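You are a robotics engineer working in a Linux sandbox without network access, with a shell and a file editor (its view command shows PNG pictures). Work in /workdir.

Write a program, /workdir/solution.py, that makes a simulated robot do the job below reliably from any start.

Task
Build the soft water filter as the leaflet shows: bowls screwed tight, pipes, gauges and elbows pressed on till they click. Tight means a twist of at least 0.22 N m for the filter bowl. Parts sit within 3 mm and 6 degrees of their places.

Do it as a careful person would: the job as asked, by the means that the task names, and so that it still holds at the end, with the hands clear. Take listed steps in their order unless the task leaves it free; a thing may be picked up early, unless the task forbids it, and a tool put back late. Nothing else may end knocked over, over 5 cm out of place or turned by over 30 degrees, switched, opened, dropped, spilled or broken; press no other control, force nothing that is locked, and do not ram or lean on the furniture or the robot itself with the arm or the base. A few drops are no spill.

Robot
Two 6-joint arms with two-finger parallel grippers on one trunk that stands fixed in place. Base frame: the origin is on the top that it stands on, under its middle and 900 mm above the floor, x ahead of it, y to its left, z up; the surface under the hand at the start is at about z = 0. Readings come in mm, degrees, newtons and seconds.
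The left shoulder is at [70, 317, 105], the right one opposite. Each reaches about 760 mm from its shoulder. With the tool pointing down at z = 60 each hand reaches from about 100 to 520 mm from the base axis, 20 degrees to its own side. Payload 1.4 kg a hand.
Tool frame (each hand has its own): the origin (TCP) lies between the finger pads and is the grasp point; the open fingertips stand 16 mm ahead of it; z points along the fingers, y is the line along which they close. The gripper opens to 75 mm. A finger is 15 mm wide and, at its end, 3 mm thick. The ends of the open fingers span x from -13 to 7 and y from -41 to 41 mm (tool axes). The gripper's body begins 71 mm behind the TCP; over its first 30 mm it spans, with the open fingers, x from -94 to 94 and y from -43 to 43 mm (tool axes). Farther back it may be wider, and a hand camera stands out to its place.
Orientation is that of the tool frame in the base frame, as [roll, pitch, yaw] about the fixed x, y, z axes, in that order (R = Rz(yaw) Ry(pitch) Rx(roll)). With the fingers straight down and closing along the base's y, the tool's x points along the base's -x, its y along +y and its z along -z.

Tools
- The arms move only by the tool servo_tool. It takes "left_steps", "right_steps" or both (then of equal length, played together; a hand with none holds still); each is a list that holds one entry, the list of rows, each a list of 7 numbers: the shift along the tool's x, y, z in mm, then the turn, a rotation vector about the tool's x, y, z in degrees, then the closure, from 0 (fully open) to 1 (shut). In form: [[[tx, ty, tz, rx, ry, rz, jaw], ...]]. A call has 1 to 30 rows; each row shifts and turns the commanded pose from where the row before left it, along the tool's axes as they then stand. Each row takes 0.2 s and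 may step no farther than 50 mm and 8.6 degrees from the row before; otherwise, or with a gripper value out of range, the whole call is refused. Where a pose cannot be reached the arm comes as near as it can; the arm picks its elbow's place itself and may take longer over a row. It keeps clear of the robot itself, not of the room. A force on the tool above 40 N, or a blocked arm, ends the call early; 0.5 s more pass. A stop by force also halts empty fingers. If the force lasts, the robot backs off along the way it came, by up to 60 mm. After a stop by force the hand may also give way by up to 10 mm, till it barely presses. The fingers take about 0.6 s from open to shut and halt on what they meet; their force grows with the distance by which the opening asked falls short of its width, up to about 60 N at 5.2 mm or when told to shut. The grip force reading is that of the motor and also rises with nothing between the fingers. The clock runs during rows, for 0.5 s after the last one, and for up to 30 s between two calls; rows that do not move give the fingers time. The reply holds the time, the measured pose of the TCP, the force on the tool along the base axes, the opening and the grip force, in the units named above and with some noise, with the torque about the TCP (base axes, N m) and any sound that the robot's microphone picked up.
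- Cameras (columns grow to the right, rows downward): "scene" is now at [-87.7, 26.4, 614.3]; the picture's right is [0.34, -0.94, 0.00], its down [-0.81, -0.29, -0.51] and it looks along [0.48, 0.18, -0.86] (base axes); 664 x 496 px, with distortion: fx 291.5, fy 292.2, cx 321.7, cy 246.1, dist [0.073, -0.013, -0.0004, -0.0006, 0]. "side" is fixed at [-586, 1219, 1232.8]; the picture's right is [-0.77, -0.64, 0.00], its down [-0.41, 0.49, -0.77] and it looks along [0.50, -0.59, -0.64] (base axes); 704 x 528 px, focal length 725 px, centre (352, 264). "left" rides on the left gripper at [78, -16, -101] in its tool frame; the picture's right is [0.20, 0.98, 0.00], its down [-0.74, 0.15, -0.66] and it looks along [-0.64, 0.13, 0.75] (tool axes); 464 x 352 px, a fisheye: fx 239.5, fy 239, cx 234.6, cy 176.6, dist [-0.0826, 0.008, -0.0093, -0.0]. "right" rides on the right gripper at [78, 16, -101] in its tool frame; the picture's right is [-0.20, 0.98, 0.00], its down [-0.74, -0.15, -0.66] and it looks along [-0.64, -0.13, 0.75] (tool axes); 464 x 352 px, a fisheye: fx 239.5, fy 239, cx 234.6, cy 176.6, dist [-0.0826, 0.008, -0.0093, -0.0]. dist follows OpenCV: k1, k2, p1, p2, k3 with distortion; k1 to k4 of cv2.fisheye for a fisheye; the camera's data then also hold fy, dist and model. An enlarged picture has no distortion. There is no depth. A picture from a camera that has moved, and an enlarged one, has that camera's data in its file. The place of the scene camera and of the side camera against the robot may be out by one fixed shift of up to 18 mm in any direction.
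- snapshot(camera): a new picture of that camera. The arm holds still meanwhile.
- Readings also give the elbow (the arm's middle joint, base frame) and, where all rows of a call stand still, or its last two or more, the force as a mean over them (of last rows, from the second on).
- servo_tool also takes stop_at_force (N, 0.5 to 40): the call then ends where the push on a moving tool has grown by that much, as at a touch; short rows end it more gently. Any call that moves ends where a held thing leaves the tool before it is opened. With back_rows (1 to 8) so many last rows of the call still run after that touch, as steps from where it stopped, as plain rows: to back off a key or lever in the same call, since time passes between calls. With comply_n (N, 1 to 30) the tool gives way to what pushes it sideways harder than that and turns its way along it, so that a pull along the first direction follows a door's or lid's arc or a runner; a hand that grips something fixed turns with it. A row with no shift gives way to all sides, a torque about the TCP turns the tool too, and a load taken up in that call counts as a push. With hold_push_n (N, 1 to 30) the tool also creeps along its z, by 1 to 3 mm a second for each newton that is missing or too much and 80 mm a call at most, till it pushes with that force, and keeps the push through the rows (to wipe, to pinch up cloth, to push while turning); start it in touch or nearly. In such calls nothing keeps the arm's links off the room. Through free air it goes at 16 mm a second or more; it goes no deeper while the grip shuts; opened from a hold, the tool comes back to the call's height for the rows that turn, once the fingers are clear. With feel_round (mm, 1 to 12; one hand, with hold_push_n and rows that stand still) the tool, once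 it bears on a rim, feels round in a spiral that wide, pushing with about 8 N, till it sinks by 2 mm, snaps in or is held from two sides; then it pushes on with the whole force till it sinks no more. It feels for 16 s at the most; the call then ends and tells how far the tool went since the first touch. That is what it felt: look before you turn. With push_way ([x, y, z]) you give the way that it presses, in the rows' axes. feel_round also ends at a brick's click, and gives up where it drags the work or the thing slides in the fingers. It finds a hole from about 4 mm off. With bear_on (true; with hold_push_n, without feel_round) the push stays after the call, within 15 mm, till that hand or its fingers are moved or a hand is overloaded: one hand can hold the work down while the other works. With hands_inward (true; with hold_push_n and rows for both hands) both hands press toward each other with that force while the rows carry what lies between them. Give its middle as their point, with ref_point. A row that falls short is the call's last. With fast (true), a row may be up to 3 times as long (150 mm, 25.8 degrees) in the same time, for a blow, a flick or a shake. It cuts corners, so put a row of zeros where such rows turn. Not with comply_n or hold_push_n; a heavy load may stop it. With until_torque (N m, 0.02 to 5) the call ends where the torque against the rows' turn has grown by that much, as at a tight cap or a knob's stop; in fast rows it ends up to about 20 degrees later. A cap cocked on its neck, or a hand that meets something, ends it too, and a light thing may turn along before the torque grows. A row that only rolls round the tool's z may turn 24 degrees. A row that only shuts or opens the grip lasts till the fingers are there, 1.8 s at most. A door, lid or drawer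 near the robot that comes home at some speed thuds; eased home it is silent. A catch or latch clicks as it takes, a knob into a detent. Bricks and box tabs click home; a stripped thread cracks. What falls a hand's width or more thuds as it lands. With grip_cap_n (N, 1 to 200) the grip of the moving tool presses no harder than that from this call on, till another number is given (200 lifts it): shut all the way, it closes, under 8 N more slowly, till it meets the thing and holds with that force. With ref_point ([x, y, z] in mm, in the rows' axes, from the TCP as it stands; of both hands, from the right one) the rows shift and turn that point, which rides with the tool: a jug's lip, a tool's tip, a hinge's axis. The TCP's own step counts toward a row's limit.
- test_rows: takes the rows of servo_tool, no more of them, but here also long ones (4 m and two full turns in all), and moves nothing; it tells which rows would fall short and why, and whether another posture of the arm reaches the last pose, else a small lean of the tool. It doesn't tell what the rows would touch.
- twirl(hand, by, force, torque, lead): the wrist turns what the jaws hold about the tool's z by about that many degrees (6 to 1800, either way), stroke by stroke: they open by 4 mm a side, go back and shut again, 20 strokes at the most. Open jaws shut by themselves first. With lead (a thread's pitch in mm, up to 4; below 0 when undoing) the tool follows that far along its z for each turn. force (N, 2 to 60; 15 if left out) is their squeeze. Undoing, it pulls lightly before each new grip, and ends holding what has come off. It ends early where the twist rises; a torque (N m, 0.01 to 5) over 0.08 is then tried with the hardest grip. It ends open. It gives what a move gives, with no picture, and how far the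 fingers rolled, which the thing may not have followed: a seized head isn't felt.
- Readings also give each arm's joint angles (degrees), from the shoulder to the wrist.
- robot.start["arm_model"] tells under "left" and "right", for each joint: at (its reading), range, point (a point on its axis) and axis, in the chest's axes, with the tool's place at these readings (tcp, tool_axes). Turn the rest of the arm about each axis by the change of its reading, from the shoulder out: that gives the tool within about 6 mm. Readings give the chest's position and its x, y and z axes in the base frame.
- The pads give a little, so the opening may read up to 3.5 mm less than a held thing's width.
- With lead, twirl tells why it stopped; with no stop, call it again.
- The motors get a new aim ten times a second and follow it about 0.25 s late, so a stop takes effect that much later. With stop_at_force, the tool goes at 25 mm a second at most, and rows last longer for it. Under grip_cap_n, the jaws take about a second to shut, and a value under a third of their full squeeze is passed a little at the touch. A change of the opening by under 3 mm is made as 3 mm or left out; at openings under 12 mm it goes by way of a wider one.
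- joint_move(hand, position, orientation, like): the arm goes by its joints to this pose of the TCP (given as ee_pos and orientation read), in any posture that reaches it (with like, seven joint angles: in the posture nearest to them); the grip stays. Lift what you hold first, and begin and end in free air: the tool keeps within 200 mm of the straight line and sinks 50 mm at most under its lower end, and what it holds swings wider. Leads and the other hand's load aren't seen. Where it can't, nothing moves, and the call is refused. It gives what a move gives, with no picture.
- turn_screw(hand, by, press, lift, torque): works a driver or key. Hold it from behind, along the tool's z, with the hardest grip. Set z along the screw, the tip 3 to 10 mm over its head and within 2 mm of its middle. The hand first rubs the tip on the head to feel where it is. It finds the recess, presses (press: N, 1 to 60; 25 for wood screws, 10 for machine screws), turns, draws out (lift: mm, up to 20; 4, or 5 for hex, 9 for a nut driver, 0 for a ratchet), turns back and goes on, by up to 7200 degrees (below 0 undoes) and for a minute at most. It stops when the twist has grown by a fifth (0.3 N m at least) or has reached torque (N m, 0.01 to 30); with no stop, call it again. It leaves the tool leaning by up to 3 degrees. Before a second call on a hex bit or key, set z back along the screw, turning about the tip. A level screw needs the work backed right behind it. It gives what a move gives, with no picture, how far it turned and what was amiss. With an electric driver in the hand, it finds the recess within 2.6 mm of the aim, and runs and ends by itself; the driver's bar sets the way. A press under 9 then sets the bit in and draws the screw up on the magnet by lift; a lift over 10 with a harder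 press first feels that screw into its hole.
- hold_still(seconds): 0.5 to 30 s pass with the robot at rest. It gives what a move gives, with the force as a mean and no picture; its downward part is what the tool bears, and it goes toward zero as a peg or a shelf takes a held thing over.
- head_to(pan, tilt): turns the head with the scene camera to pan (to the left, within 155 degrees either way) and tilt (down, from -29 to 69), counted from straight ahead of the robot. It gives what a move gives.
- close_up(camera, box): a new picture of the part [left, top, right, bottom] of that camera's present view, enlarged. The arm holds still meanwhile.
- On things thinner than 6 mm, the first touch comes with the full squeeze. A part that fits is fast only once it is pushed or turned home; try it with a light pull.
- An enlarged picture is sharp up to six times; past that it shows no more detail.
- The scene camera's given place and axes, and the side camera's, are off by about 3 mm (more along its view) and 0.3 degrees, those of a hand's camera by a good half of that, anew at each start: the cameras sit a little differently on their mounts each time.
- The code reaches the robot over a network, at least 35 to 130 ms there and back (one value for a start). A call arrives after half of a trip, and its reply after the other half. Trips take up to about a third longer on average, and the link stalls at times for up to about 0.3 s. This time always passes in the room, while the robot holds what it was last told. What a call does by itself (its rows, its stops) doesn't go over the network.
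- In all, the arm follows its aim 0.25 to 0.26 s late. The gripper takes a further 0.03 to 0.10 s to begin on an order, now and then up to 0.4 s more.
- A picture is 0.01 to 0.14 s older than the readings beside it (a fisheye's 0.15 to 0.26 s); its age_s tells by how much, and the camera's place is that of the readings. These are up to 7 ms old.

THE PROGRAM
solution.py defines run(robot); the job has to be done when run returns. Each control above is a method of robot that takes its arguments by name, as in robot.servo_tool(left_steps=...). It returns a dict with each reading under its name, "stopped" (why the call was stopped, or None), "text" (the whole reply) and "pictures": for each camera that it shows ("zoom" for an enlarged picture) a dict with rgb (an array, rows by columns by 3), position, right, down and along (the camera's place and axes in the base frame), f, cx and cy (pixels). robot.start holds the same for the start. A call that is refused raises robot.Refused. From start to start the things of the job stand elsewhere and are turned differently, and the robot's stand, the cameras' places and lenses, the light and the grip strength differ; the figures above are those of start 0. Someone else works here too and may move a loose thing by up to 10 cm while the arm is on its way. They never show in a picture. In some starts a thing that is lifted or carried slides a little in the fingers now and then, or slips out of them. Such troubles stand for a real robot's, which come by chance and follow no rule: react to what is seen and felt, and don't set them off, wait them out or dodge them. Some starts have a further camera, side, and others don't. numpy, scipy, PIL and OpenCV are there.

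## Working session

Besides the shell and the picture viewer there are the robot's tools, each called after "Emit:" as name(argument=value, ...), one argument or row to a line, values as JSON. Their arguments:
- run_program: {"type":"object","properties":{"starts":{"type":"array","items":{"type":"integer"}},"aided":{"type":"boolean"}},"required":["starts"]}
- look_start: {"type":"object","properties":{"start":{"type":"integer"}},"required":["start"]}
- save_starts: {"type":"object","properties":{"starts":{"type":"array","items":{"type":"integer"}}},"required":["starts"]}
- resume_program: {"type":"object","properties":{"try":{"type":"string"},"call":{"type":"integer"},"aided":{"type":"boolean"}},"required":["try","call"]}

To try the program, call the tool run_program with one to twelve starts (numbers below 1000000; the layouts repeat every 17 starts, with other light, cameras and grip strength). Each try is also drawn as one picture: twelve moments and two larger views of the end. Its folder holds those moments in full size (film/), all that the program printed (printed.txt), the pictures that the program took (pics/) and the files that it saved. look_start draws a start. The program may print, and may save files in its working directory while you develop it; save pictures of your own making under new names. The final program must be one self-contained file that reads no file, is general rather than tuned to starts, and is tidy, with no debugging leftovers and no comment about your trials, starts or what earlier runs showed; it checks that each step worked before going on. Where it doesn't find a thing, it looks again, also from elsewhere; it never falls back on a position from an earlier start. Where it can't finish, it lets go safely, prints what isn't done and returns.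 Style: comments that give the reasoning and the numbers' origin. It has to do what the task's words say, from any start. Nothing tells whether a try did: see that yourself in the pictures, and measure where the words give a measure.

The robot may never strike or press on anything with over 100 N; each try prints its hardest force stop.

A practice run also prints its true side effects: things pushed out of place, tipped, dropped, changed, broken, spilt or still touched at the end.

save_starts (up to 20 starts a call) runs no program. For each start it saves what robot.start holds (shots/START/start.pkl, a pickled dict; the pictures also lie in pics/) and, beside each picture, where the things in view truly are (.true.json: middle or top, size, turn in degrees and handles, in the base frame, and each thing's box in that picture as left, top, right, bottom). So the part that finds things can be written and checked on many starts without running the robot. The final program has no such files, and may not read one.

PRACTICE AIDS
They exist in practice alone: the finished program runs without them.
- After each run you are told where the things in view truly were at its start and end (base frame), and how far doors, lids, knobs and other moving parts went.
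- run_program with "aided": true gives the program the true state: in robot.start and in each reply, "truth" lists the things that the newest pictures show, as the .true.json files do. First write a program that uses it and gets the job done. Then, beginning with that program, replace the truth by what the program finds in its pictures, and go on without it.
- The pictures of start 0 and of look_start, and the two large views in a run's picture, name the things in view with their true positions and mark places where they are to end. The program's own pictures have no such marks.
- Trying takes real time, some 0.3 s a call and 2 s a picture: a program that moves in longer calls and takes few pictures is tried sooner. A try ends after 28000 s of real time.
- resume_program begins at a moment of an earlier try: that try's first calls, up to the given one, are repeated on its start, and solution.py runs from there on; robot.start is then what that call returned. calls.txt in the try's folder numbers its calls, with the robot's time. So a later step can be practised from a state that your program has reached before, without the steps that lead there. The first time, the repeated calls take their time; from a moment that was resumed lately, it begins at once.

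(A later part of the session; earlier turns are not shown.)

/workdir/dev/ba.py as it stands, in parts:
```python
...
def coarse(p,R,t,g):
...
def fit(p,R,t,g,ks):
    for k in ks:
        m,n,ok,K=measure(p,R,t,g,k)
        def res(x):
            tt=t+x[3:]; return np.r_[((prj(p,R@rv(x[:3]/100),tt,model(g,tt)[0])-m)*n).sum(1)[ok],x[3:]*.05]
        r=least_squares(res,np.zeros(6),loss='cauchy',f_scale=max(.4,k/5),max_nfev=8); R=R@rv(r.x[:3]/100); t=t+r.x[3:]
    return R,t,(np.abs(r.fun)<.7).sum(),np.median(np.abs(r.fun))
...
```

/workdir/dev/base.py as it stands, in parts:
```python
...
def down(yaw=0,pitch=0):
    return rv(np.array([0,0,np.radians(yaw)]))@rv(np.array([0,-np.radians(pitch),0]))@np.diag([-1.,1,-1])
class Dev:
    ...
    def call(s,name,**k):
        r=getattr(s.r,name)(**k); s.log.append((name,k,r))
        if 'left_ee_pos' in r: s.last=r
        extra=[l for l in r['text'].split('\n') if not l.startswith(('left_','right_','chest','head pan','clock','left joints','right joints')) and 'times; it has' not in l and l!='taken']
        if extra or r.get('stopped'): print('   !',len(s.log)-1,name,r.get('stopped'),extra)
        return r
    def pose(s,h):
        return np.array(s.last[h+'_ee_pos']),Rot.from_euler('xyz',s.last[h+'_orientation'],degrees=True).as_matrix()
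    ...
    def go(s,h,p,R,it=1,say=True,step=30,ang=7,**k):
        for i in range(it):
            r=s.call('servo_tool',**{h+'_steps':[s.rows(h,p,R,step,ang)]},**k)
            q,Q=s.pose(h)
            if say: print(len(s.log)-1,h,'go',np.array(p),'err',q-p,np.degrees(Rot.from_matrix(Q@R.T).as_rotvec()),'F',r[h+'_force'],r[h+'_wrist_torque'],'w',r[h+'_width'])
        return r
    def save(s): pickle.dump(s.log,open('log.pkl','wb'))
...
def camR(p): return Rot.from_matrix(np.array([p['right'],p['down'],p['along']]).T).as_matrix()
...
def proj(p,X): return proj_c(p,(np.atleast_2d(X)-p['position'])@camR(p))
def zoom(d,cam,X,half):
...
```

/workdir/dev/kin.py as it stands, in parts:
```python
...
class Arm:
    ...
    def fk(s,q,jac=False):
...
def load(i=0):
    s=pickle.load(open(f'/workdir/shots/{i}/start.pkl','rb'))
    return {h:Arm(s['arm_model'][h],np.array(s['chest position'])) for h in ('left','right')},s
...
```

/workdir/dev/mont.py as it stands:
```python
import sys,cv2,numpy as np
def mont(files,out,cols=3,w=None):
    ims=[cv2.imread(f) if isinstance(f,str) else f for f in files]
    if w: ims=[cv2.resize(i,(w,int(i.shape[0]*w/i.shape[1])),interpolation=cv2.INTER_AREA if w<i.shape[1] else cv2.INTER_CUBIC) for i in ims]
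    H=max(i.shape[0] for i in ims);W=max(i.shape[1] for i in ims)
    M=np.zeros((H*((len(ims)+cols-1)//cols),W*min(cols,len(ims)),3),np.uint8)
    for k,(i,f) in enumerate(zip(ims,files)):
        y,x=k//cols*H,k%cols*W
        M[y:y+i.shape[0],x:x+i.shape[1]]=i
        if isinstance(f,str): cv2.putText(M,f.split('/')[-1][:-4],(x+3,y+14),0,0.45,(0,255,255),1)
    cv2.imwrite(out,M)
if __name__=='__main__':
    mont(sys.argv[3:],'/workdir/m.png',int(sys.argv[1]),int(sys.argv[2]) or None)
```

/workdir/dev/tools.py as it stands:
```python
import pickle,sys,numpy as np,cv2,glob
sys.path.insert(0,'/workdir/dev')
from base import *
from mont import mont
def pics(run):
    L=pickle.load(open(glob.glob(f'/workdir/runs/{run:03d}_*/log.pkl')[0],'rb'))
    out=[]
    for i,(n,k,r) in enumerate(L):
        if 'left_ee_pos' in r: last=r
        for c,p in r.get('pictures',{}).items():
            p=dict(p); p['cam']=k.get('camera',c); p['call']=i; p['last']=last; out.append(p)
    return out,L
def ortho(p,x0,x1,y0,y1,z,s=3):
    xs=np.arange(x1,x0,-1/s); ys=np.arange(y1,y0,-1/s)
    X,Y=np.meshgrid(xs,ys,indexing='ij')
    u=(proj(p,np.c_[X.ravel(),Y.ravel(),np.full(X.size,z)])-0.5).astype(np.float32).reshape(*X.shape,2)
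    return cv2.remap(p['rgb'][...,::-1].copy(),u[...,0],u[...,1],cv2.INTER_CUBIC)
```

Emit:
run_program(
  starts=[3,11,14],
  aided=true,
)

```text
start 3: the program ran to its end; ended at 85 s after 102 calls; force stops 0; side effects: none; picture: runs/005_start3/film.png
truly, at the start (base frame, mm): filter block middle [335.0, 180.0, 35.0], turned -90.0 degrees; sealing ring middle [340.0, -155.0, 19.0], turned -90.0 degrees; sediment cartridge middle [350.0, 480.0, 47.0], turned -90.0 degrees; sealing ring middle [340.0, -240.0, 19.0], turned -90.0 degrees; carbon cartridge middle [350.0, 565.0, 47.0], turned -90.0 degrees; sealing ring middle [440.0, -240.0, 19.0], turned -90.0 degrees; resin cartridge middle [350.0, 395.0, 47.0], turned -90.0 degrees; filter bowl middle [445.0, 395.0, 55.0], turned -90.0 degrees; filter bowl middle [445.0, 480.0, 55.0], turned -90.0 degrees; filter bowl middle [445.0, 565.0, 55.0], turned -90.0 degrees; inlet elbow middle [250.0, 558.0, 26.0], turned -90.0 degrees; outlet elbow middle [250.0, -238.0, 26.0], turned -90.0 degrees; pressure gauge middle [250.0, 480.0, 27.0], turned -90.0 degrees; link pipe middle [250.0, 402.0, 25.0], turned -90.0 degrees; pressure gauge middle [250.0, -160.0, 27.0], turned -90.0 degrees; link pipe middle [440.0, -150.0, 25.0], turned -90.0 degrees
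truly, at the end (base frame, mm): filter block middle [335.0, 180.0, 35.0], turned -90.0 degrees; sealing ring middle [340.0, -155.0, 19.0], turned -90.0 degrees; sediment cartridge middle [350.0, 480.0, 47.0], turned -90.0 degrees; sealing ring middle [340.0, -240.0, 19.0], turned -90.0 degrees; carbon cartridge middle [350.0, 565.0, 47.0], turned -90.0 degrees; sealing ring middle [440.0, -240.0, 19.0], turned -90.0 degrees; resin cartridge middle [350.0, 395.0, 47.0], turned -90.0 degrees; filter bowl middle [445.0, 395.0, 55.0], turned -90.0 degrees; filter bowl middle [445.0, 480.0, 55.0], turned -90.0 degrees; filter bowl middle [445.0, 565.0, 55.0], turned -90.0 degrees; inlet elbow middle [250.0, 558.0, 26.0], turned -90.0 degrees; outlet elbow middle [250.0, -238.0, 26.0], turned -90.0 degrees; pressure gauge middle [250.0, 480.0, 27.0], turned -90.0 degrees; link pipe middle [250.0, 402.0, 25.0], turned -90.0 degrees; pressure gauge middle [250.0, -160.0, 27.0], turned -90.0 degrees; link pipe middle [440.0, -150.0, 25.0], turned -90.0 degrees
   ! 99 servo_tool None ['right hand out of reach, approached as far as the arm can: row 11 (row 11: joint 6 at its end (1 is at the shoulder); short by 2.0 mm and 5.0 degrees)']
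   ! 100 servo_tool None ['right hand out of reach, approached as far as the arm can: row 1 (row 1: joint 6 at its end (1 is at the shoulder); short by 2.0 mm and 6.0 degrees)']

start 11: the program ran to its end; ended at 94 s after 102 calls; force stops 0; side effects: none; picture: runs/005_start11/film.png
truly, at the start (base frame, mm): filter block middle [335.0, 180.0, 35.0], turned -90.0 degrees; sealing ring middle [340.0, -155.0, 19.0], turned -90.0 degrees; sediment cartridge middle [350.0, 480.0, 47.0], turned -90.0 degrees; sealing ring middle [340.0, -240.0, 19.0], turned -90.0 degrees; carbon cartridge middle [350.0, 565.0, 47.0], turned -90.0 degrees; sealing ring middle [440.0, -240.0, 19.0], turned -90.0 degrees; resin cartridge middle [350.0, 395.0, 47.0], turned -90.0 degrees; filter bowl middle [445.0, 395.0, 55.0], turned -90.0 degrees; filter bowl middle [445.0, 480.0, 55.0], turned -90.0 degrees; filter bowl middle [445.0, 565.0, 55.0], turned -90.0 degrees; inlet elbow middle [250.0, 558.0, 26.0], turned -90.0 degrees; outlet elbow middle [250.0, -238.0, 26.0], turned -90.0 degrees; pressure gauge middle [250.0, 480.0, 27.0], turned -90.0 degrees; link pipe middle [250.0, 402.0, 25.0], turned -90.0 degrees; pressure gauge middle [250.0, -160.0, 27.0], turned -90.0 degrees; link pipe middle [440.0, -150.0, 25.0], turned -90.0 degrees
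truly, at the end (base frame, mm): filter block middle [335.0, 180.0, 35.0], turned -90.0 degrees; sealing ring middle [340.0, -155.0, 19.0], turned -90.0 degrees; sediment cartridge middle [350.0, 480.0, 47.0], turned -90.0 degrees; sealing ring middle [340.0, -240.0, 19.0], turned -90.0 degrees; carbon cartridge middle [350.0, 565.0, 47.0], turned -90.0 degrees; sealing ring middle [440.0, -240.0, 19.0], turned -90.0 degrees; resin cartridge middle [350.0, 395.0, 47.0], turned -90.0 degrees; filter bowl middle [445.0, 395.0, 55.0], turned -90.0 degrees; filter bowl middle [445.0, 480.0, 55.0], turned -90.0 degrees; filter bowl middle [445.0, 565.0, 55.0], turned -90.0 degrees; inlet elbow middle [250.0, 558.0, 26.0], turned -90.0 degrees; outlet elbow middle [250.0, -238.0, 26.0], turned -90.0 degrees; pressure gauge middle [250.0, 480.0, 27.0], turned -90.0 degrees; link pipe middle [250.0, 402.0, 25.0], turned -90.0 degrees; pressure gauge middle [250.0, -160.0, 27.0], turned -90.0 degrees; link pipe middle [440.0, -150.0, 25.0], turned -90.0 degrees
   ! 99 servo_tool None ['right hand out of reach, approached as far as the arm can: row 11 (row 11: joint 6 at its end (1 is at the shoulder); short by 1.0 mm and 5.0 degrees)']
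   ! 100 servo_tool None ['right hand out of reach, approached as far as the arm can: row 1 (row 1: joint 6 at its end (1 is at the shoulder); short by 1.0 mm and 6.0 degrees)']

start 14: the program ran to its end; ended at 94 s after 102 calls; force stops 0; side effects: none; picture: runs/005_start14/film.png
truly, at the start (base frame, mm): filter block middle [335.0, 180.0, 35.0], turned -90.0 degrees; sealing ring middle [340.0, -155.0, 19.0], turned -90.0 degrees; sediment cartridge middle [350.0, 480.0, 47.0], turned -90.0 degrees; sealing ring middle [340.0, -240.0, 19.0], turned -90.0 degrees; carbon cartridge middle [350.0, 565.0, 47.0], turned -90.0 degrees; sealing ring middle [440.0, -240.0, 19.0], turned -90.0 degrees; resin cartridge middle [350.0, 395.0, 47.0], turned -90.0 degrees; filter bowl middle [445.0, 395.0, 55.0], turned -90.0 degrees; filter bowl middle [445.0, 480.0, 55.0], turned -90.0 degrees; filter bowl middle [445.0, 565.0, 55.0], turned -90.0 degrees; inlet elbow middle [250.0, 558.0, 26.0], turned -90.0 degrees; outlet elbow middle [250.0, -238.0, 26.0], turned -90.0 degrees; pressure gauge middle [250.0, 480.0, 27.0], turned -90.0 degrees; link pipe middle [250.0, 402.0, 25.0], turned -90.0 degrees; pressure gauge middle [250.0, -160.0, 27.0], turned -90.0 degrees; link pipe middle [440.0, -150.0, 25.0], turned -90.0 degrees
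truly, at the end (base frame, mm): filter block middle [335.0, 180.0, 35.0], turned -90.0 degrees; sealing ring middle [340.0, -155.0, 19.0], turned -90.0 degrees; sediment cartridge middle [350.0, 480.0, 47.0], turned -90.0 degrees; sealing ring middle [340.0, -240.0, 19.0], turned -90.0 degrees; carbon cartridge middle [350.0, 565.0, 47.0], turned -90.0 degrees; sealing ring middle [440.0, -240.0, 19.0], turned -90.0 degrees; resin cartridge middle [350.0, 395.0, 47.0], turned -90.0 degrees; filter bowl middle [445.0, 395.0, 55.0], turned -90.0 degrees; filter bowl middle [445.0, 480.0, 55.0], turned -90.0 degrees; filter bowl middle [445.0, 565.0, 55.0], turned -90.0 degrees; inlet elbow middle [250.0, 558.0, 26.0], turned -90.0 degrees; outlet elbow middle [250.0, -238.0, 26.0], turned -90.0 degrees; pressure gauge middle [250.0, 480.0, 27.0], turned -90.0 degrees; link pipe middle [250.0, 402.0, 25.0], turned -90.0 degrees; pressure gauge middle [250.0, -160.0, 27.0], turned -90.0 degrees; link pipe middle [440.0, -150.0, 25.0], turned -90.0 degrees
   ! 99 servo_tool None ['right hand out of reach, approached as far as the arm can: row 11 (row 11: joint 6 at its end (1 is at the shoulder); short by 1.0 mm and 5.0 degrees)']
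   ! 100 servo_tool None ['right hand out of reach, approached as far as the arm can: row 1 (row 1: joint 6 at its end (1 is at the shoulder); short by 2.0 mm and 6.0 degrees)']
```

```bash
cd /workdir; P=runs/005_start3/pics; python3 dev/mont.py 3 600 $(ls $P/*zoom.png)
```

```text
(no output)
```

View /workdir/m.png

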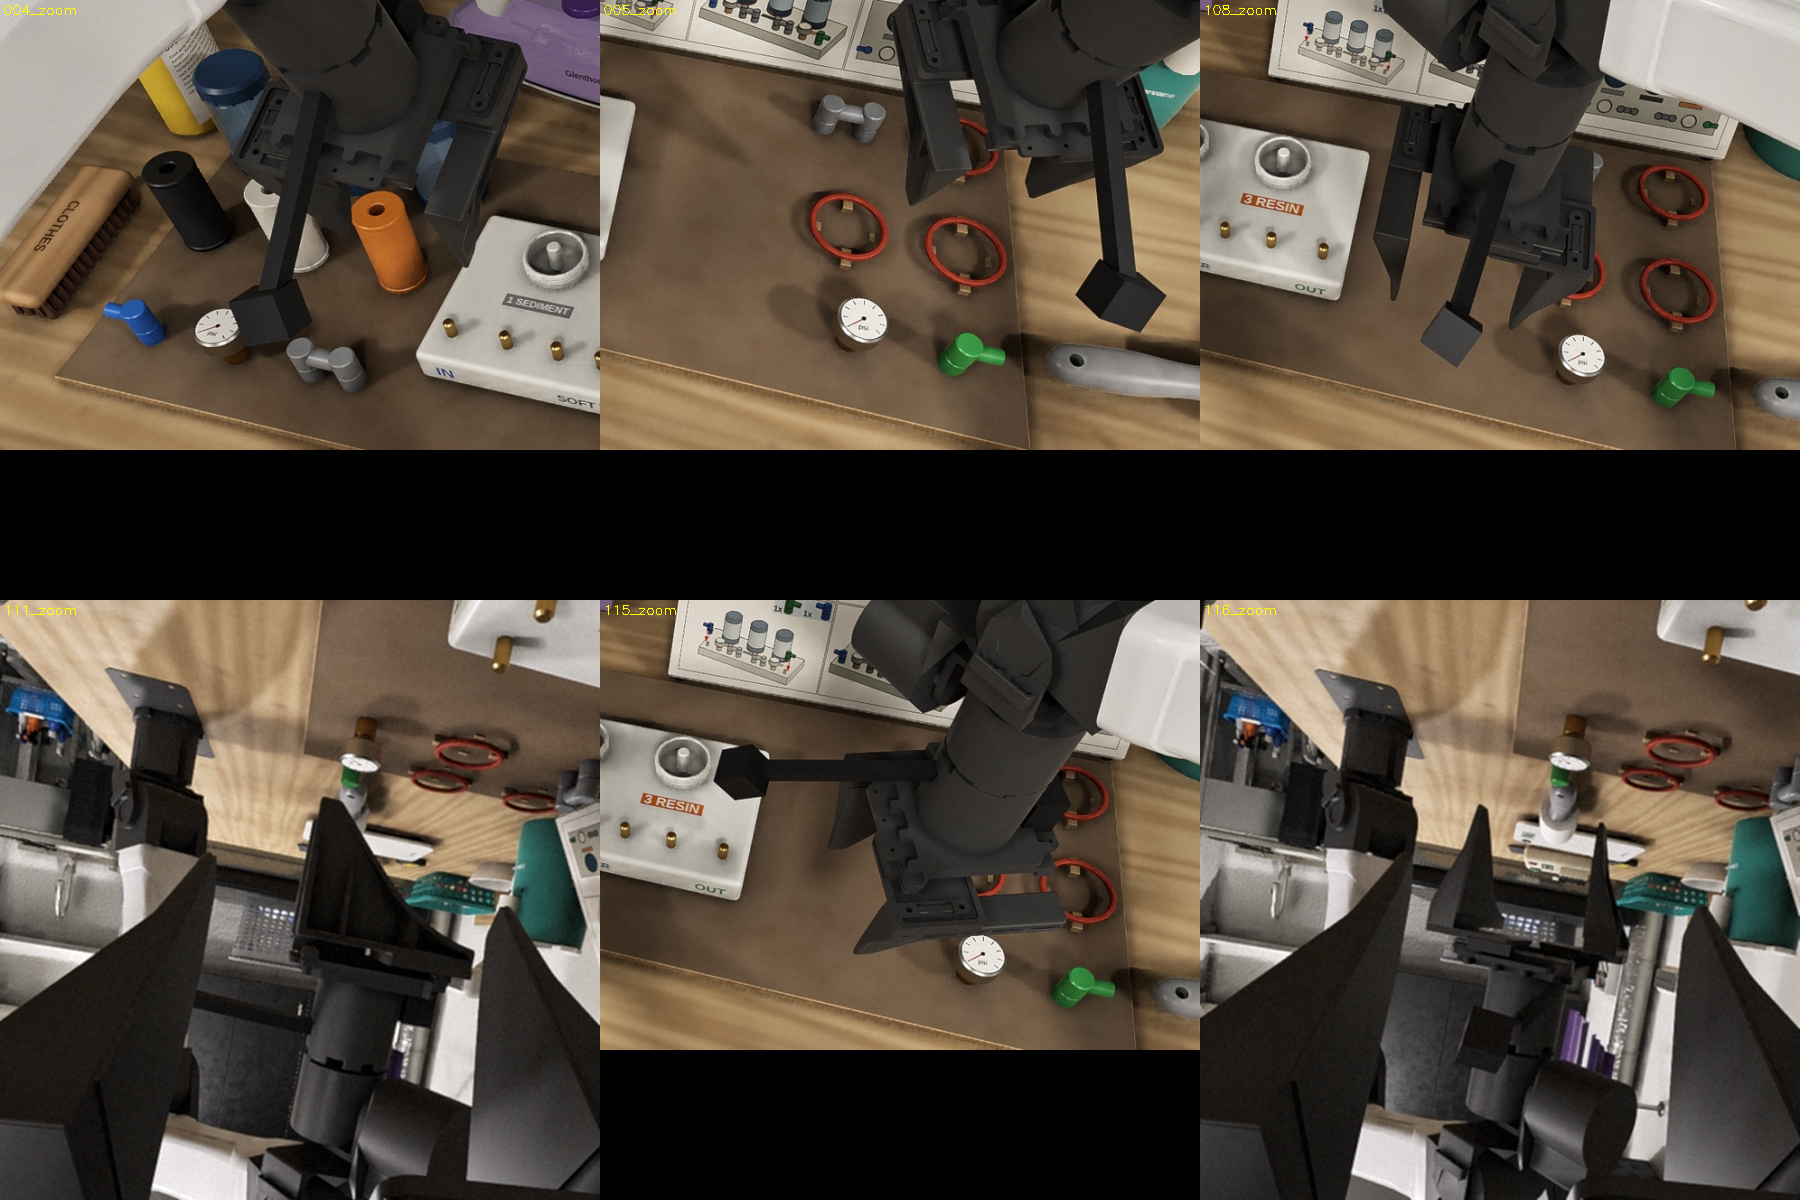

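```bash
cd /workdir/dev; sed -i 's/def pics(run):/def pics(run,start="*"):/; s/{run:03d}_\*/{run:03d}_start{start}/; s/np.full(X.size,z)\])-0.5)/np.full(X.size,z)]))/' tools.py
python3 -c "
from tools import *
P,L=pics(5,3)
def tv(p,h,f,a0,a1,b0,b1,s=3):
    r=p['last']; t=np.array(r[h+'_ee_pos']); R=Rot.from_euler('xyz',r[h+'_orientation'],degrees=True).as_matrix()
    A,B=np.meshgrid(np.arange(a0,a1,1/s),np.arange(b0,b1,1/s)); X=f(A.ravel(),B.ravel())@R.T+t
    u=proj(p,X).astype(np.float32).reshape(*A.shape,2); im=cv2.remap(p['rgb'][...,::-1].copy(),u[...,0],u[...,1],cv2.INTER_CUBIC)
    im=(255*(im/255.)**.55).astype(np.uint8)
    for a in range(a0,a1,20): cv2.line(im,((a-a0)*s,0),((a-a0)*s,2000),(0,160,0)); cv2.putText(im,str(a),((a-a0)*s+2,12),0,.4,(0,255,255))
    for b in range(b0,b1,20): cv2.line(im,(0,(b-b0)*s),(2000,(b-b0)*s),(0,160,0)); cv2.putText(im,str(b),(2,(b-b0)*s-2),0,.4,(0,255,255))
    return im
mont([tv(P[-3],'right',lambda a,b:np.c_[a,0*a+42,b],-140,100,-200,60),tv(P[-1],'right',lambda a,b:np.c_[0*a+5,a,b],-100,100,-200,60)],'../m.png',2)
"
cat > err1.py <<'EOF'
import ba
from ba import *
g=dict(top=37.,nu=-45.9,n1=28,n2=60,n3=98.,n4=140.,nr=3.85,nh=13.5,nc=1.4,lu=-7.8,lw=25.85,lh=5.4,sp=90.,ku=32.,kri=20.35,kh=12.9,fil=5.2,sr=3.8)
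B=np.array([335,180,0.]); out={}
for st in (3,11,14):
    P,L=pics(5,st); D=[]
    for p in P[4:]:
        if p.get('model')!='fisheye': continue
        p['cx']+=.5;p['cy']+=.5
        R,t=camR(p),p['position']-B; R=coarse(p,R,t,g)
        R,t,n,e=fit(p,R,t,g,[6,4,3,2,2,1.5]); h=p['cam']
        D.append(dict(h=h,call=p['call'],R=R,t=t+B,R0=camR(p),t0=p['position'],q=np.array(p['last'][h+'_joint angles'])[[0,1,3,4,5,6]],n=n,e=e,last={k:v for k,v in p['last'].items() if k!='pictures'}))
    out[st]=D
pickle.dump(out,open('err1.pkl','wb'))
for st in (11,):
  for d in out[st]: print(st,d['h'][0],d['call'],d['n'],round(d['e'],2),d['t']-d['t0'],np.degrees(Rot.from_matrix(d['R']@d['R0'].T).as_rotvec()),d['q'].round())
EOF
time python3 err1.py
```

```text
11 l 7 344 0.16 [ 3.1 -4.8  1.8] [0.3 2.7 4.8] [  3.   3. 100.  71.  89. -11.]
11 l 9 330 0.14 [ 2.3 -3.  -0.3] [0.1 3.  4.7] [ 10.  -4. 106.  64.  89.  -6.]
11 l 11 285 0.13 [-1.3  0.4  0.6] [1.2 2.8 5. ] [ 22.   7.  94.  68.  86. -22.]
11 l 13 218 0.15 [-1.4  7.3  1. ] [2.4 2.5 4.9] [ 40.  11.  94.  61.  83. -27.]
11 l 15 207 0.17 [-0.5  6.6  1.2] [2.6 2.7 4.6] [ 40.  12.  95.  62.  82. -28.]
11 l 17 211 0.14 [-2.6  5.4  1.4] [2.4 2.3 4.5] [ 40.  10.  96.  61.  83. -27.]
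11 l 19 297 0.11 [ 8.9  0.6 -3.7] [1.2 1.5 3.9] [ 33.  13.  80.  78. 104.  54.]
11 l 21 260 0.12 [10.5 -1.1 -3.4] [1.5 1.7 4.1] [20.  9. 99. 67. 98. 55.]
11 l 23 334 0.13 [ 3.1  2.1 -2.7] [1.2 2.2 4.7] [40.  6. 90. 63. 96. 14.]
11 l 25 130 0.15 [-3.5  8.4  0.9] [2.7 3.3 4.5] [ 37.  21.  76.  70.  75. -53.]
11 l 27 138 0.15 [-1.6 10.2  0.7] [2.9 3.5 4.4] [ 37.  22.  76.  71.  75. -53.]
11 l 29 133 0.13 [-3.9  9.1  0.7] [2.7 3.4 4.4] [ 37.  21.  77.  70.  75. -53.]
11 l 31 177 0.11 [ 8.3 -2.4 -3.4] [-0.3  1.8  3.9] [ 11.  -4. 110.  58. 104.  41.]
11 l 33 287 0.12 [ 8.8  0.8 -3.9] [0.  1.5 4.5] [ 29.  -6. 114.  54. 107.  41.]
11 l 35 339 0.13 [ 2.8 -6.2  1.1] [1.  2.5 4.9] [12.  6. 97. 69. 90. -4.]
11 l 37 347 0.13 [ 1.9 -4.6 -3.4] [-1.2  3.2  4.3] [  8. -25. 110.  65.  88.  -4.]
11 l 39 345 0.13 [ 2.1 -3.2 -2.5] [-1.4  3.4  4.5] [  8. -25. 111.  65.  87.  -4.]
11 l 41 344 0.12 [ 0.7 -5.4 -2.8] [-1.4  2.7  4.5] [  8. -26. 111.  64.  88.  -3.]
11 l 43 335 0.12 [ 7.   3.4 -4.4] [1.2 1.3 4.4] [ 48.   8.  90.  66. 104.  40.]
11 l 45 324 0.13 [ 8.9  1.8 -5.2] [1.1 0.8 4. ] [ 43.   5.  90.  74. 109.  57.]
11 l 47 337 0.14 [ 2.6 -0.2 -4.8] [-0.   2.6  4.3] [ 32. -21. 120.  51.  98.  12.]
11 l 49 249 0.13 [ 8.2  0.9 -5.9] [-0.1  0.9  3.7] [ 31. -20. 108.  72. 115.  51.]
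11 l 51 246 0.12 [ 8.8  1.5 -6. ] [-0.1  0.9  4.1] [ 30. -20. 108.  73. 115.  51.]
11 l 53 242 0.1 [ 8.8  0.1 -5.9] [-0.1  0.8  3.9] [ 31. -19. 106.  73. 117.  52.]
11 r 57 248 0.23 [ 1.6 -8.  -1.7] [-1.7  1.1  1.2] [ 49.  18.  92.  37.  78. -18.]
11 r 59 278 0.14 [ 4.7 -8.6 -1.1] [-1.9  1.3  1.3] [62. 32. 66. 56. 94. 10.]
11 r 61 281 0.2 [ 0.9 -6.5 -0.7] [-1.6  1.8  1.8] [53. 23. 87. 44. 98. 14.]
11 r 63 216 0.25 [ 1.6 -7.  -1.2] [-1.6  1.3  1.4] [ 50.  12.  96.  38.  82. -12.]
11 r 65 220 0.25 [ 1.7 -7.1 -0.7] [-1.7  1.3  1.5] [ 50.  12.  97.  38.  82. -12.]
11 r 67 227 0.27 [ 4.4 -9.9 -0.3] [-1.5  1.6  1.2] [ 49.  12.  97.  38.  81. -13.]
11 r 69 300 0.19 [ 3.  -9.1 -2. ] [-1.6  1.1  1.1] [ 50.  18.  87.  39.  78. -17.]
11 r 71 312 0.14 [ 2.2 -7.9 -0.6] [-1.6  1.4  1.2] [58. 30. 62. 64. 96. 14.]
11 r 73 214 0.22 [ 1.8 -4.8 -0.1] [-1.7  1.3  1.1] [ 53.  16.  86.  53.  85. -11.]
11 r 75 256 0.2 [ 3.5 -9.7 -0.4] [-1.9  1.5  1.6] [58. 16. 85. 48. 91.  2.]
11 r 77 262 0.2 [-0.1 -7.1  0.1] [-2.2  1.1  1.4] [58. 16. 85. 48. 92.  2.]
11 r 79 262 0.17 [ 4.  -8.9 -1.2] [-1.7  1.2  1.1] [57. 16. 86. 47. 91.  1.]
11 r 81 281 0.15 [ 3.6 -9.3 -2.2] [-1.9  1.2  1.4] [58. 28. 75. 42. 92.  3.]
11 r 83 269 0.15 [ 1.9 -6.3 -0.6] [-1.4  1.3  2. ] [54. 20. 86. 48. 95. 11.]
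11 r 85 277 0.2 [ 1.8 -7.9 -2.1] [-2.   1.   1.3] [ 54.  16.  89.  38.  78. -16.]
11 r 87 287 0.15 [ 1.  -8.3 -2.7] [-1.9  1.1  1.9] [53. 21. 82. 37. 89. -1.]
11 r 89 291 0.16 [ 0.2 -7.6 -2.4] [-1.9  1.   1.4] [53. 21. 81. 38. 89. -0.]
11 r 91 280 0.18 [ 3.3 -9.4 -2.7] [-1.8  1.2  1.5] [53. 21. 82. 37. 89. -1.]
real	1m45.284s
user	1m45.029s
sys	0m0.400s
```

View /workdir/m.png

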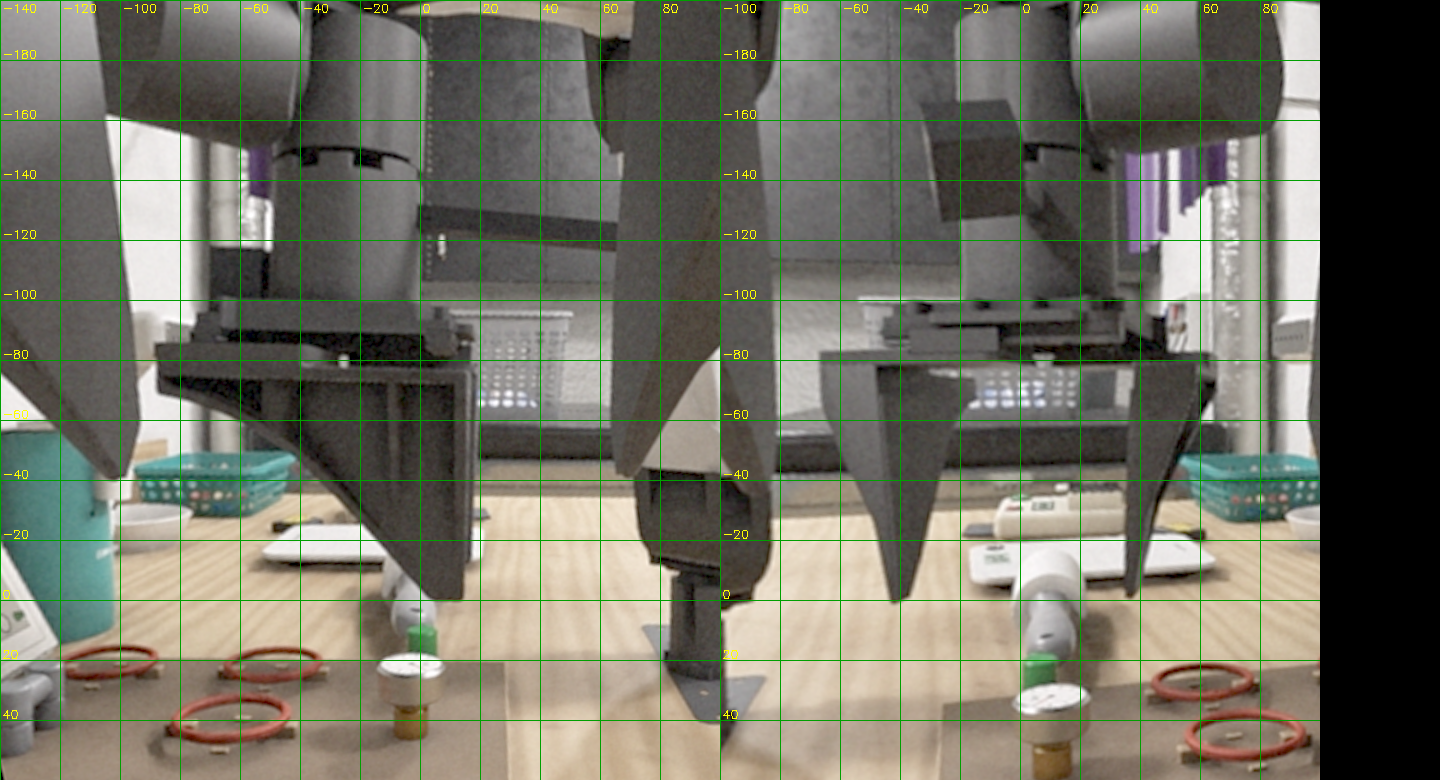

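```bash
cd /workdir/dev; cat > err2.py <<'EOF'
from tools import *
import kin
from scipy.optimize import least_squares
np.set_printoptions(precision=2)
out=pickle.load(open('err1.pkl','rb'))
def grav(a,q):
    p,R,J,P,A=a.fk(q,True)
    # lumped masses: (link index, point, kg)
    M=[(1,(P[1]+P[2])/2,.9),(2,(P[2]+P[3])/2,.9),(3,P[3],.4),(4,P[4],.4),(5,p+R@[-40,0,-110],.7)]
    return np.array([sum(m*np.cross(x-P[j],[0,0,-9.81e-3])@A[j] for l,x,m in M if l>=j) for j in range(6)])
for st in out:
    _,L=pics(5,st); s=L[0][2]
    for h in('left','right'):
        a=kin.Arm(s['arm_model'][h],np.array(s['chest position'])); D=[d for d in out[st] if d['h']==h and d['n']>150]
        Q=[(i,np.array(r[h+'_joint angles'])[[0,1,3,4,5,6]]) for i,(n,k,r) in enumerate(L) if 'clock' in r]
        rows=[];y=[]
        for d in D:
            p,R,J,P,A=a.fk(d['q'],True); Jc=np.vstack([np.cross(A,d['t0']-P).T*np.pi/180,A.T])
            prev=[q for i,q in Q if i<d['call']]; sg=np.sign(prev[-1]-prev[-2])
            k=L[d['call']-1][1][h+'_steps'][0]
            if len(k)==2 and abs(k[0][0])==8:
                dq=np.linalg.solve(J,np.r_[R@k[1][:3],R@np.radians(k[1][3:6])]); sg=np.sign(dq)
            tg=grav(a,d['q']); d['tg']=tg
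            rows.append([Jc,Jc*tg,Jc*sg,np.vstack([np.eye(3),np.zeros((3,3))]),np.vstack([R,np.zeros((3,3))]),Jc*np.tanh(tg/.15)])
            y.append(np.r_[d['t']-d['t0'],np.degrees(Rot.from_matrix(d['R']@d['R0'].T).as_rotvec())])
        w=np.tile([1,1,1,4,4,4],len(y)); y=np.concatenate(y)
        for name,sel in(('off',[0]),('off+grav',[0,1]),('+play',[0,1,2]),('+mount',[0,1,2,4]),('+base',[0,1,2,4,3])):
            A_=np.vstack([np.hstack([r[i] for i in sel]) for r in rows]); pr=np.concatenate([np.full(rows[0][i].shape[1],[2,1,.5,3,2][i]) for i in sel])
            x=np.linalg.solve((A_*w[:,None]).T@(A_*w[:,None])+np.diag(.25/pr**2),(A_*w[:,None]).T@(y*w)); r=(y-A_@x).reshape(-1,6)
            if name in('off','off+grav','+mount','+base'): print(st,h,name,r.std(0))
            if name=='+mount': print('     off',x[:6],'grav',x[6:12],'play',x[12:18],'mount',x[18:])
print(np.array([d['tg'] for d in D]).mean(0))
EOF
python3 err2.py
```

```text
3 left off [2.15 3.33 1.85 0.28 0.39 0.87]
3 left off+grav [2.29 3.29 1.4  0.31 0.38 0.86]
3 left +mount [1.97 2.18 1.48 0.38 0.32 0.46]
     off [ 0.38  1.11 -5.28  1.42  1.95 -1.46] grav [ 0.   -0.08  0.92 -0.25 -0.36  0.04] play [-0.53 -0.21 -0.18 -0.13 -0.18 -0.61] mount [-0.31 -0.69  1.98]
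3 left +base [1.57 1.22 1.01 0.35 0.31 0.46]
3 right off [1.43 1.83 1.31 0.16 0.13 0.41]
3 right off+grav [1.46 1.72 0.83 0.15 0.19 0.38]
3 right +mount [0.81 1.02 0.82 0.17 0.15 0.19]
     off [ 0.76 -1.46  2.39 -3.51  0.21  0.19] grav [ 0.    0.09 -0.2   1.3   0.27  0.02] play [-0.2  -0.09 -0.13 -0.13 -0.22 -0.4 ] mount [ 2.68  2.96 -2.3 ]
3 right +base [0.78 0.67 0.72 0.15 0.1  0.19]
11 left off [1.25 2.91 2.46 0.44 0.27 0.31]
11 left off+grav [1.41 2.9  1.71 0.48 0.28 0.32]
11 left +mount [1.32 2.64 1.74 0.44 0.27 0.16]
     off [-1.36  1.84 -9.64  2.63  0.59  3.24] grav [ 0.   -0.11  1.71 -1.34 -0.04  0.06] play [-0.25 -0.05 -0.02  0.06 -0.05 -0.14] mount [-0.73  0.83  3.02]
11 left +base [0.32 0.45 0.43 0.23 0.13 0.12]
11 right off [1.28 1.37 0.44 0.2  0.15 0.26]
11 right off+grav [1.25 1.23 0.42 0.17 0.15 0.25]
11 right +mount [0.71 0.66 0.34 0.13 0.14 0.15]
     off [-0.8   1.7  -0.28  0.87 -1.14 -1.83] grav [ 0.   -0.05 -0.11  1.34  0.02 -0.  ] play [-0.23 -0.05 -0.06 -0.06 -0.2  -0.17] mount [ 2.09  0.76 -2.81]
11 right +base [0.6  0.57 0.3  0.11 0.13 0.15]
14 left off [1.59 1.04 0.69 0.21 0.14 0.31]
14 left off+grav [1.46 1.04 0.7  0.2  0.12 0.31]
14 left +mount [0.77 0.69 0.65 0.21 0.13 0.11]
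     off [ 0.63 -0.58  0.26 -1.21  1.33 -0.58] grav [ 0.    0.07  0.13  0.63 -1.    0.01] play [-0.24 -0.1  -0.1  -0.02 -0.04 -0.18] mount [-0.34  1.73 -0.75]
14 left +base [0.46 0.51 0.56 0.2  0.13 0.11]
14 right off [1.01 1.3  0.89 0.14 0.14 0.2 ]
14 right off+grav [1.02 1.16 0.61 0.13 0.18 0.19]
14 right +mount [0.65 0.54 0.62 0.14 0.14 0.13]
     off [-0.1   0.49  1.09 -0.31  0.46  0.31] grav [ 0.    0.03 -0.19  1.08 -0.04  0.01] play [-0.17 -0.02 -0.06 -0.07 -0.04 -0.13] mount [ 2.56  2.19 -1.57]
14 right +base [0.59 0.54 0.55 0.12 0.13 0.14]
[ 0.    7.98  5.55  0.74  0.01 -0.  ]
```

```bash
cd /workdir
cd dev; cat > e4.py <<'EOF'
import sys; sys.path.insert(0,'/workdir/dev')
import kin
def run(robot):
    d=Dev(robot); d.scene=robot.start['pictures']['scene']; h='left'
    a=kin.Arm(robot.start['arm_model'][h],np.array(robot.start['chest position']))
    d.go('left',[200,450,190],down(30,15),say=False)
    d.go('left',[260,300,190],down(0,20),say=False)
    d.go(h,[300,170,110],down(-20,8),it=2,say=False)
    q=np.array(d.last[h+'_joint angles'])[[0,1,3,4,5,6]]
    for grp in ([0,3],[1,4],[2,5]):
        for sg,n,st in ((1,1,2.),(-1,10,.25),(1,10,.25),(-1,1,2.)):
            for i in range(n):
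                dq=np.zeros(6); dq[grp]=sg*st*np.array([1,2])
                p0,R0=a.fk(q); q=q+dq; p1,R1=a.fk(q)
                d.call('servo_tool',left_steps=[[[*map(float,R0.T@(p1-p0)),*map(float,np.degrees(Rot.from_matrix(R0.T@R1).as_rotvec())),0]]])
                d.call('snapshot',camera=h); d.log[-1][1]['qc']=q.copy()
    d.go(h,[310,180,75],down(0,0),it=2,say=False)
    for jaw in (0,.5,1):
        d.call('servo_tool',left_steps=[[[0]*6+[jaw]]]); print(d.last['left_width'],d.last['left_grasp_force'])
        p,R=d.pose(h)
        zoom(d,h,p,50 if jaw==0 else 30)
    d.save()
EOF
cat base.py e4.py > ../solution.py
```

```text
(no output)
```

Emit:
run_program(
  starts=[3,6],
)

```text
start 3: the program ran to its end; ended at 67 s after 144 calls; force stops 0; side effects: none; picture: runs/006_start3/film.png
truly, at the start (base frame, mm): filter block middle [335.0, 180.0, 35.0], turned -90.0 degrees; sealing ring middle [340.0, -155.0, 19.0], turned -90.0 degrees; sediment cartridge middle [350.0, 480.0, 47.0], turned -90.0 degrees; sealing ring middle [340.0, -240.0, 19.0], turned -90.0 degrees; carbon cartridge middle [350.0, 565.0, 47.0], turned -90.0 degrees; sealing ring middle [440.0, -240.0, 19.0], turned -90.0 degrees; resin cartridge middle [350.0, 395.0, 47.0], turned -90.0 degrees; filter bowl middle [445.0, 395.0, 55.0], turned -90.0 degrees; filter bowl middle [445.0, 480.0, 55.0], turned -90.0 degrees; filter bowl middle [445.0, 565.0, 55.0], turned -90.0 degrees; inlet elbow middle [250.0, 558.0, 26.0], turned -90.0 degrees; outlet elbow middle [250.0, -238.0, 26.0], turned -90.0 degrees; pressure gauge middle [250.0, 480.0, 27.0], turned -90.0 degrees; link pipe middle [250.0, 402.0, 25.0], turned -90.0 degrees; pressure gauge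 middle [250.0, -160.0, 27.0], turned -90.0 degrees; link pipe middle [440.0, -150.0, 25.0], turned -90.0 degrees
truly, at the end (base frame, mm): filter block middle [335.0, 180.0, 35.0], turned -90.0 degrees; sealing ring middle [340.0, -155.0, 19.0], turned -90.0 degrees; sediment cartridge middle [350.0, 480.0, 47.0], turned -90.0 degrees; sealing ring middle [340.0, -240.0, 19.0], turned -90.0 degrees; carbon cartridge middle [350.0, 565.0, 47.0], turned -90.0 degrees; sealing ring middle [440.0, -240.0, 19.0], turned -90.0 degrees; resin cartridge middle [350.0, 395.0, 47.0], turned -90.0 degrees; filter bowl middle [445.0, 395.0, 55.0], turned -90.0 degrees; filter bowl middle [445.0, 480.0, 55.0], turned -90.0 degrees; filter bowl middle [445.0, 565.0, 55.0], turned -90.0 degrees; inlet elbow middle [250.0, 558.0, 26.0], turned -90.0 degrees; outlet elbow middle [250.0, -238.0, 26.0], turned -90.0 degrees; link pipe middle [250.0, 402.0, 25.0], turned -90.0 degrees; pressure gauge middle [250.0, -160.0, 27.0], turned -90.0 degrees; link pipe middle [440.0, -150.0, 25.0], turned -90.0 degrees; brown project board middle [345.0, 160.0, 9.0], turned -90.0 degrees
75.0 0.1
38.0 0.1
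0.0 44.6

start 6: the program ran to its end; ended at 64 s after 144 calls; force stops 0; side effects: none; picture: runs/006_start6/film.png
truly, at the start (base frame, mm): filter block middle [335.0, 180.0, 35.0], turned -90.0 degrees; sealing ring middle [340.0, -155.0, 19.0], turned -90.0 degrees; sediment cartridge middle [350.0, 480.0, 47.0], turned -90.0 degrees; sealing ring middle [340.0, -240.0, 19.0], turned -90.0 degrees; carbon cartridge middle [350.0, 565.0, 47.0], turned -90.0 degrees; sealing ring middle [440.0, -240.0, 19.0], turned -90.0 degrees; resin cartridge middle [350.0, 395.0, 47.0], turned -90.0 degrees; filter bowl middle [445.0, 395.0, 55.0], turned -90.0 degrees; filter bowl middle [445.0, 480.0, 55.0], turned -90.0 degrees; filter bowl middle [445.0, 565.0, 55.0], turned -90.0 degrees; inlet elbow middle [250.0, 558.0, 26.0], turned -90.0 degrees; outlet elbow middle [250.0, -238.0, 26.0], turned -90.0 degrees; pressure gauge middle [250.0, 480.0, 27.0], turned -90.0 degrees; link pipe middle [250.0, 402.0, 25.0], turned -90.0 degrees; pressure gauge middle [250.0, -160.0, 27.0], turned -90.0 degrees; link pipe middle [440.0, -150.0, 25.0], turned -90.0 degrees
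truly, at the end (base frame, mm): filter block middle [335.0, 180.0, 35.0], turned -90.0 degrees; sealing ring middle [340.0, -155.0, 19.0], turned -90.0 degrees; sediment cartridge middle [350.0, 480.0, 47.0], turned -90.0 degrees; sealing ring middle [340.0, -240.0, 19.0], turned -90.0 degrees; carbon cartridge middle [350.0, 565.0, 47.0], turned -90.0 degrees; sealing ring middle [440.0, -240.0, 19.0], turned -90.0 degrees; resin cartridge middle [350.0, 395.0, 47.0], turned -90.0 degrees; filter bowl middle [445.0, 395.0, 55.0], turned -90.0 degrees; filter bowl middle [445.0, 480.0, 55.0], turned -90.0 degrees; filter bowl middle [445.0, 565.0, 55.0], turned -90.0 degrees; inlet elbow middle [250.0, 558.0, 26.0], turned -90.0 degrees; outlet elbow middle [250.0, -238.0, 26.0], turned -90.0 degrees; pressure gauge middle [250.0, 480.0, 27.0], turned -90.0 degrees; link pipe middle [250.0, 402.0, 25.0], turned -90.0 degrees; pressure gauge middle [250.0, -160.0, 27.0], turned -90.0 degrees; link pipe middle [440.0, -150.0, 25.0], turned -90.0 degrees
75.1 0.1
38.0 0.0
0.0 44.5
```

```bash
cd /workdir/dev; cat > err3.py <<'EOF'
from ba import *
import kin
np.set_printoptions(precision=2,linewidth=220)
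g=dict(top=37.,nu=-45.9,n1=28,n2=60,n3=98.,n4=140.,nr=3.85,nh=13.5,nc=1.4,lu=-7.8,lw=25.85,lh=5.4,sp=90.,ku=32.,kri=20.35,kh=12.9,fil=5.2,sr=3.8)
B=np.array([335,180,0.])
for st in (3,6):
    P,L=pics(6,st); s=L[0][2]; a=kin.Arm(s['arm_model']['left'],np.array(s['chest position'])); D=[]; prev=None
    for p in P[4:]:
        if p.get('model')!='fisheye': continue
        p['cx']+=.5;p['cy']+=.5
        if prev is None: R,t=camR(p),p['position']-B; R=coarse(p,R,t,g)
        else: R,t=prev[0]@camR(p),p['position']-B+prev[1]
        R,t,n,e=fit(p,R,t,g,[5,3,2,1.5]); prev=(R@camR(p).T,t+B-p['position'])
        q=np.array(p['last']['left_joint angles'])[[0,1,3,4,5,6]]
        _,_,J,Pp,A=a.fk(q,True); Jc=np.vstack([np.cross(A,p['position']-Pp).T*np.pi/180,A.T])
        er=np.r_[prev[1],np.degrees(Rot.from_matrix(prev[0]).as_rotvec())]
        if not D: e0=er
        D.append((L[p['call']][1]['qc'],q,q+np.linalg.solve(Jc,er-e0)))
    D=np.array(D)
    for k,grp in enumerate(([0,3],[1,4],[2,5])):
        for j in grp:
            S=D[22*k:22*k+21]
            print(st,'J',j,'read',' '.join('%.1f'%v for v in S[:,1,j]-S[0,1,j])); print('      true',' '.join('%.1f'%v for v in S[:,2,j]-S[0,2,j]))
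EOF
python3 err3.py; cd ..; python3 dev/mont.py 3 0 runs/006_start3/pics/*zoom.png
```

```text
3 J 0 read 0.0 -0.1 -0.3 -0.4 -0.8 -0.8 -1.0 -1.2 -1.7 -1.8 -2.0 -2.0 -1.9 -1.7 -1.6 -1.3 -1.1 -0.7 -0.5 -0.3 0.0
      true 0.0 0.4 0.4 0.3 -0.0 -0.1 -0.2 -0.6 -1.0 -1.1 -1.4 -1.4 -1.3 -1.3 -1.3 -0.9 -0.8 -0.6 -0.1 -0.1 0.3
3 J 3 read 0.0 -0.1 -0.5 -1.2 -1.5 -1.9 -2.3 -2.8 -3.5 -3.8 -4.1 -4.1 -4.0 -3.6 -3.3 -3.0 -2.3 -1.9 -1.4 -0.9 -0.2
      true 0.0 0.9 0.4 0.2 -0.3 -1.0 -1.1 -1.9 -2.5 -2.8 -3.1 -3.1 -3.2 -2.7 -2.4 -2.0 -1.5 -1.0 -0.8 0.0 0.6
3 J 1 read 0.0 0.1 0.1 0.1 0.0 0.0 -0.1 -0.8 -0.8 -0.8 -1.3 -1.5 -1.4 -1.4 -1.4 -1.1 -1.1 -0.7 -0.3 0.0 0.0
      true 0.0 0.5 0.5 0.4 0.3 0.3 0.2 -0.5 -0.6 -0.5 -1.1 -1.2 -1.1 -1.1 -1.2 -0.9 -0.9 -0.5 -0.1 0.1 0.3
3 J 4 read 0.0 -0.1 -0.3 -0.5 -0.9 -1.3 -2.0 -2.3 -3.0 -3.3 -3.9 -3.8 -3.9 -3.5 -2.8 -2.6 -2.0 -1.6 -0.7 -0.4 0.2
      true 0.0 0.6 0.5 0.3 -0.0 -0.4 -1.1 -1.4 -1.8 -2.4 -3.0 -3.0 -3.0 -2.8 -2.0 -1.9 -1.3 -0.9 -0.6 0.2 0.8
3 J 2 read 0.0 0.0 0.0 -0.1 -0.1 -0.2 -0.5 -0.8 -1.2 -1.3 -1.7 -1.7 -1.6 -1.6 -1.5 -1.1 -1.0 -0.9 -0.4 -0.2 -0.2
      true 0.0 0.4 0.3 0.2 0.2 0.2 0.1 -0.5 -0.9 -0.9 -1.4 -1.4 -1.3 -1.2 -1.1 -0.8 -0.6 -0.6 -0.1 0.2 0.2
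3 J 5 read 0.0 0.0 -0.4 -0.5 -1.3 -1.8 -2.3 -2.7 -3.1 -3.9 -4.2 -4.2 -4.1 -3.4 -2.9 -2.4 -2.3 -1.7 -1.2 -0.7 0.0
      true 0.0 0.9 0.5 0.4 -0.3 -0.7 -1.2 -1.4 -2.1 -2.7 -3.0 -3.3 -3.2 -2.4 -2.1 -1.8 -1.3 -0.8 -0.3 0.0 0.9
6 J 0 read 0.0 -0.1 -0.2 -0.3 -0.6 -0.7 -0.9 -1.4 -1.4 -1.9 -1.9 -1.9 -1.9 -1.5 -1.3 -1.0 -0.8 -0.5 -0.3 -0.1 0.2
      true 0.0 0.1 0.1 0.1 -0.0 -0.1 -0.4 -0.8 -0.9 -1.1 -1.4 -1.5 -1.4 -1.4 -1.1 -0.9 -0.7 -0.5 -0.2 -0.0 0.4
6 J 3 read 0.0 0.0 -0.5 -0.8 -1.4 -1.8 -2.3 -3.0 -3.3 -4.0 -4.4 -4.4 -4.3 -3.6 -3.1 -2.7 -2.4 -1.7 -1.2 -0.8 -0.3
      true 0.0 0.2 -0.1 -0.6 -1.2 -1.3 -2.0 -2.6 -3.0 -3.2 -4.2 -4.2 -4.1 -3.7 -2.9 -2.5 -2.2 -1.6 -1.1 -0.6 -0.4
6 J 1 read 0.0 0.1 0.1 0.1 0.1 -0.1 -0.7 -0.8 -1.1 -1.2 -1.6 -1.6 -1.6 -1.6 -1.2 -1.2 -1.0 -0.7 -0.5 -0.4 -0.1
      true 0.0 0.1 0.1 0.2 0.1 -0.1 -0.7 -0.7 -1.0 -1.1 -1.5 -1.6 -1.6 -1.6 -1.3 -1.3 -1.1 -1.0 -0.6 -0.4 -0.2
6 J 4 read 0.0 0.0 -0.2 -0.6 -0.9 -1.6 -1.9 -2.3 -3.0 -3.3 -4.1 -3.8 -3.5 -3.2 -2.9 -2.4 -1.6 -1.0 -1.0 -0.2 0.5
      true 0.0 0.2 0.2 -0.2 -0.5 -1.2 -1.6 -1.8 -2.3 -2.9 -3.6 -3.5 -3.6 -3.2 -2.6 -2.4 -1.4 -1.3 -0.7 0.0 0.3
6 J 2 read 0.0 0.0 0.0 0.0 0.0 -0.1 -0.3 -0.5 -0.6 -1.0 -1.0 -1.3 -1.3 -1.3 -1.3 -1.2 -0.7 -0.6 -0.3 0.1 0.3
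      true 0.0 0.0 0.1 0.1 0.1 0.1 -0.1 -0.3 -0.4 -0.7 -0.8 -1.2 -1.2 -1.2 -1.1 -1.1 -0.6 -0.5 -0.3 0.2 0.3
6 J 5 read 0.0 0.0 -0.3 -0.6 -1.1 -1.8 -2.6 -2.7 -3.4 -3.7 -4.2 -4.2 -3.9 -3.5 -2.7 -2.6 -2.1 -1.5 -0.9 -0.7 0.0
      true 0.0 0.4 0.1 -0.1 -0.6 -1.3 -2.1 -2.2 -2.9 -3.2 -3.7 -3.8 -3.5 -3.5 -2.3 -2.3 -1.7 -1.3 -0.9 -0.6 0.2
```

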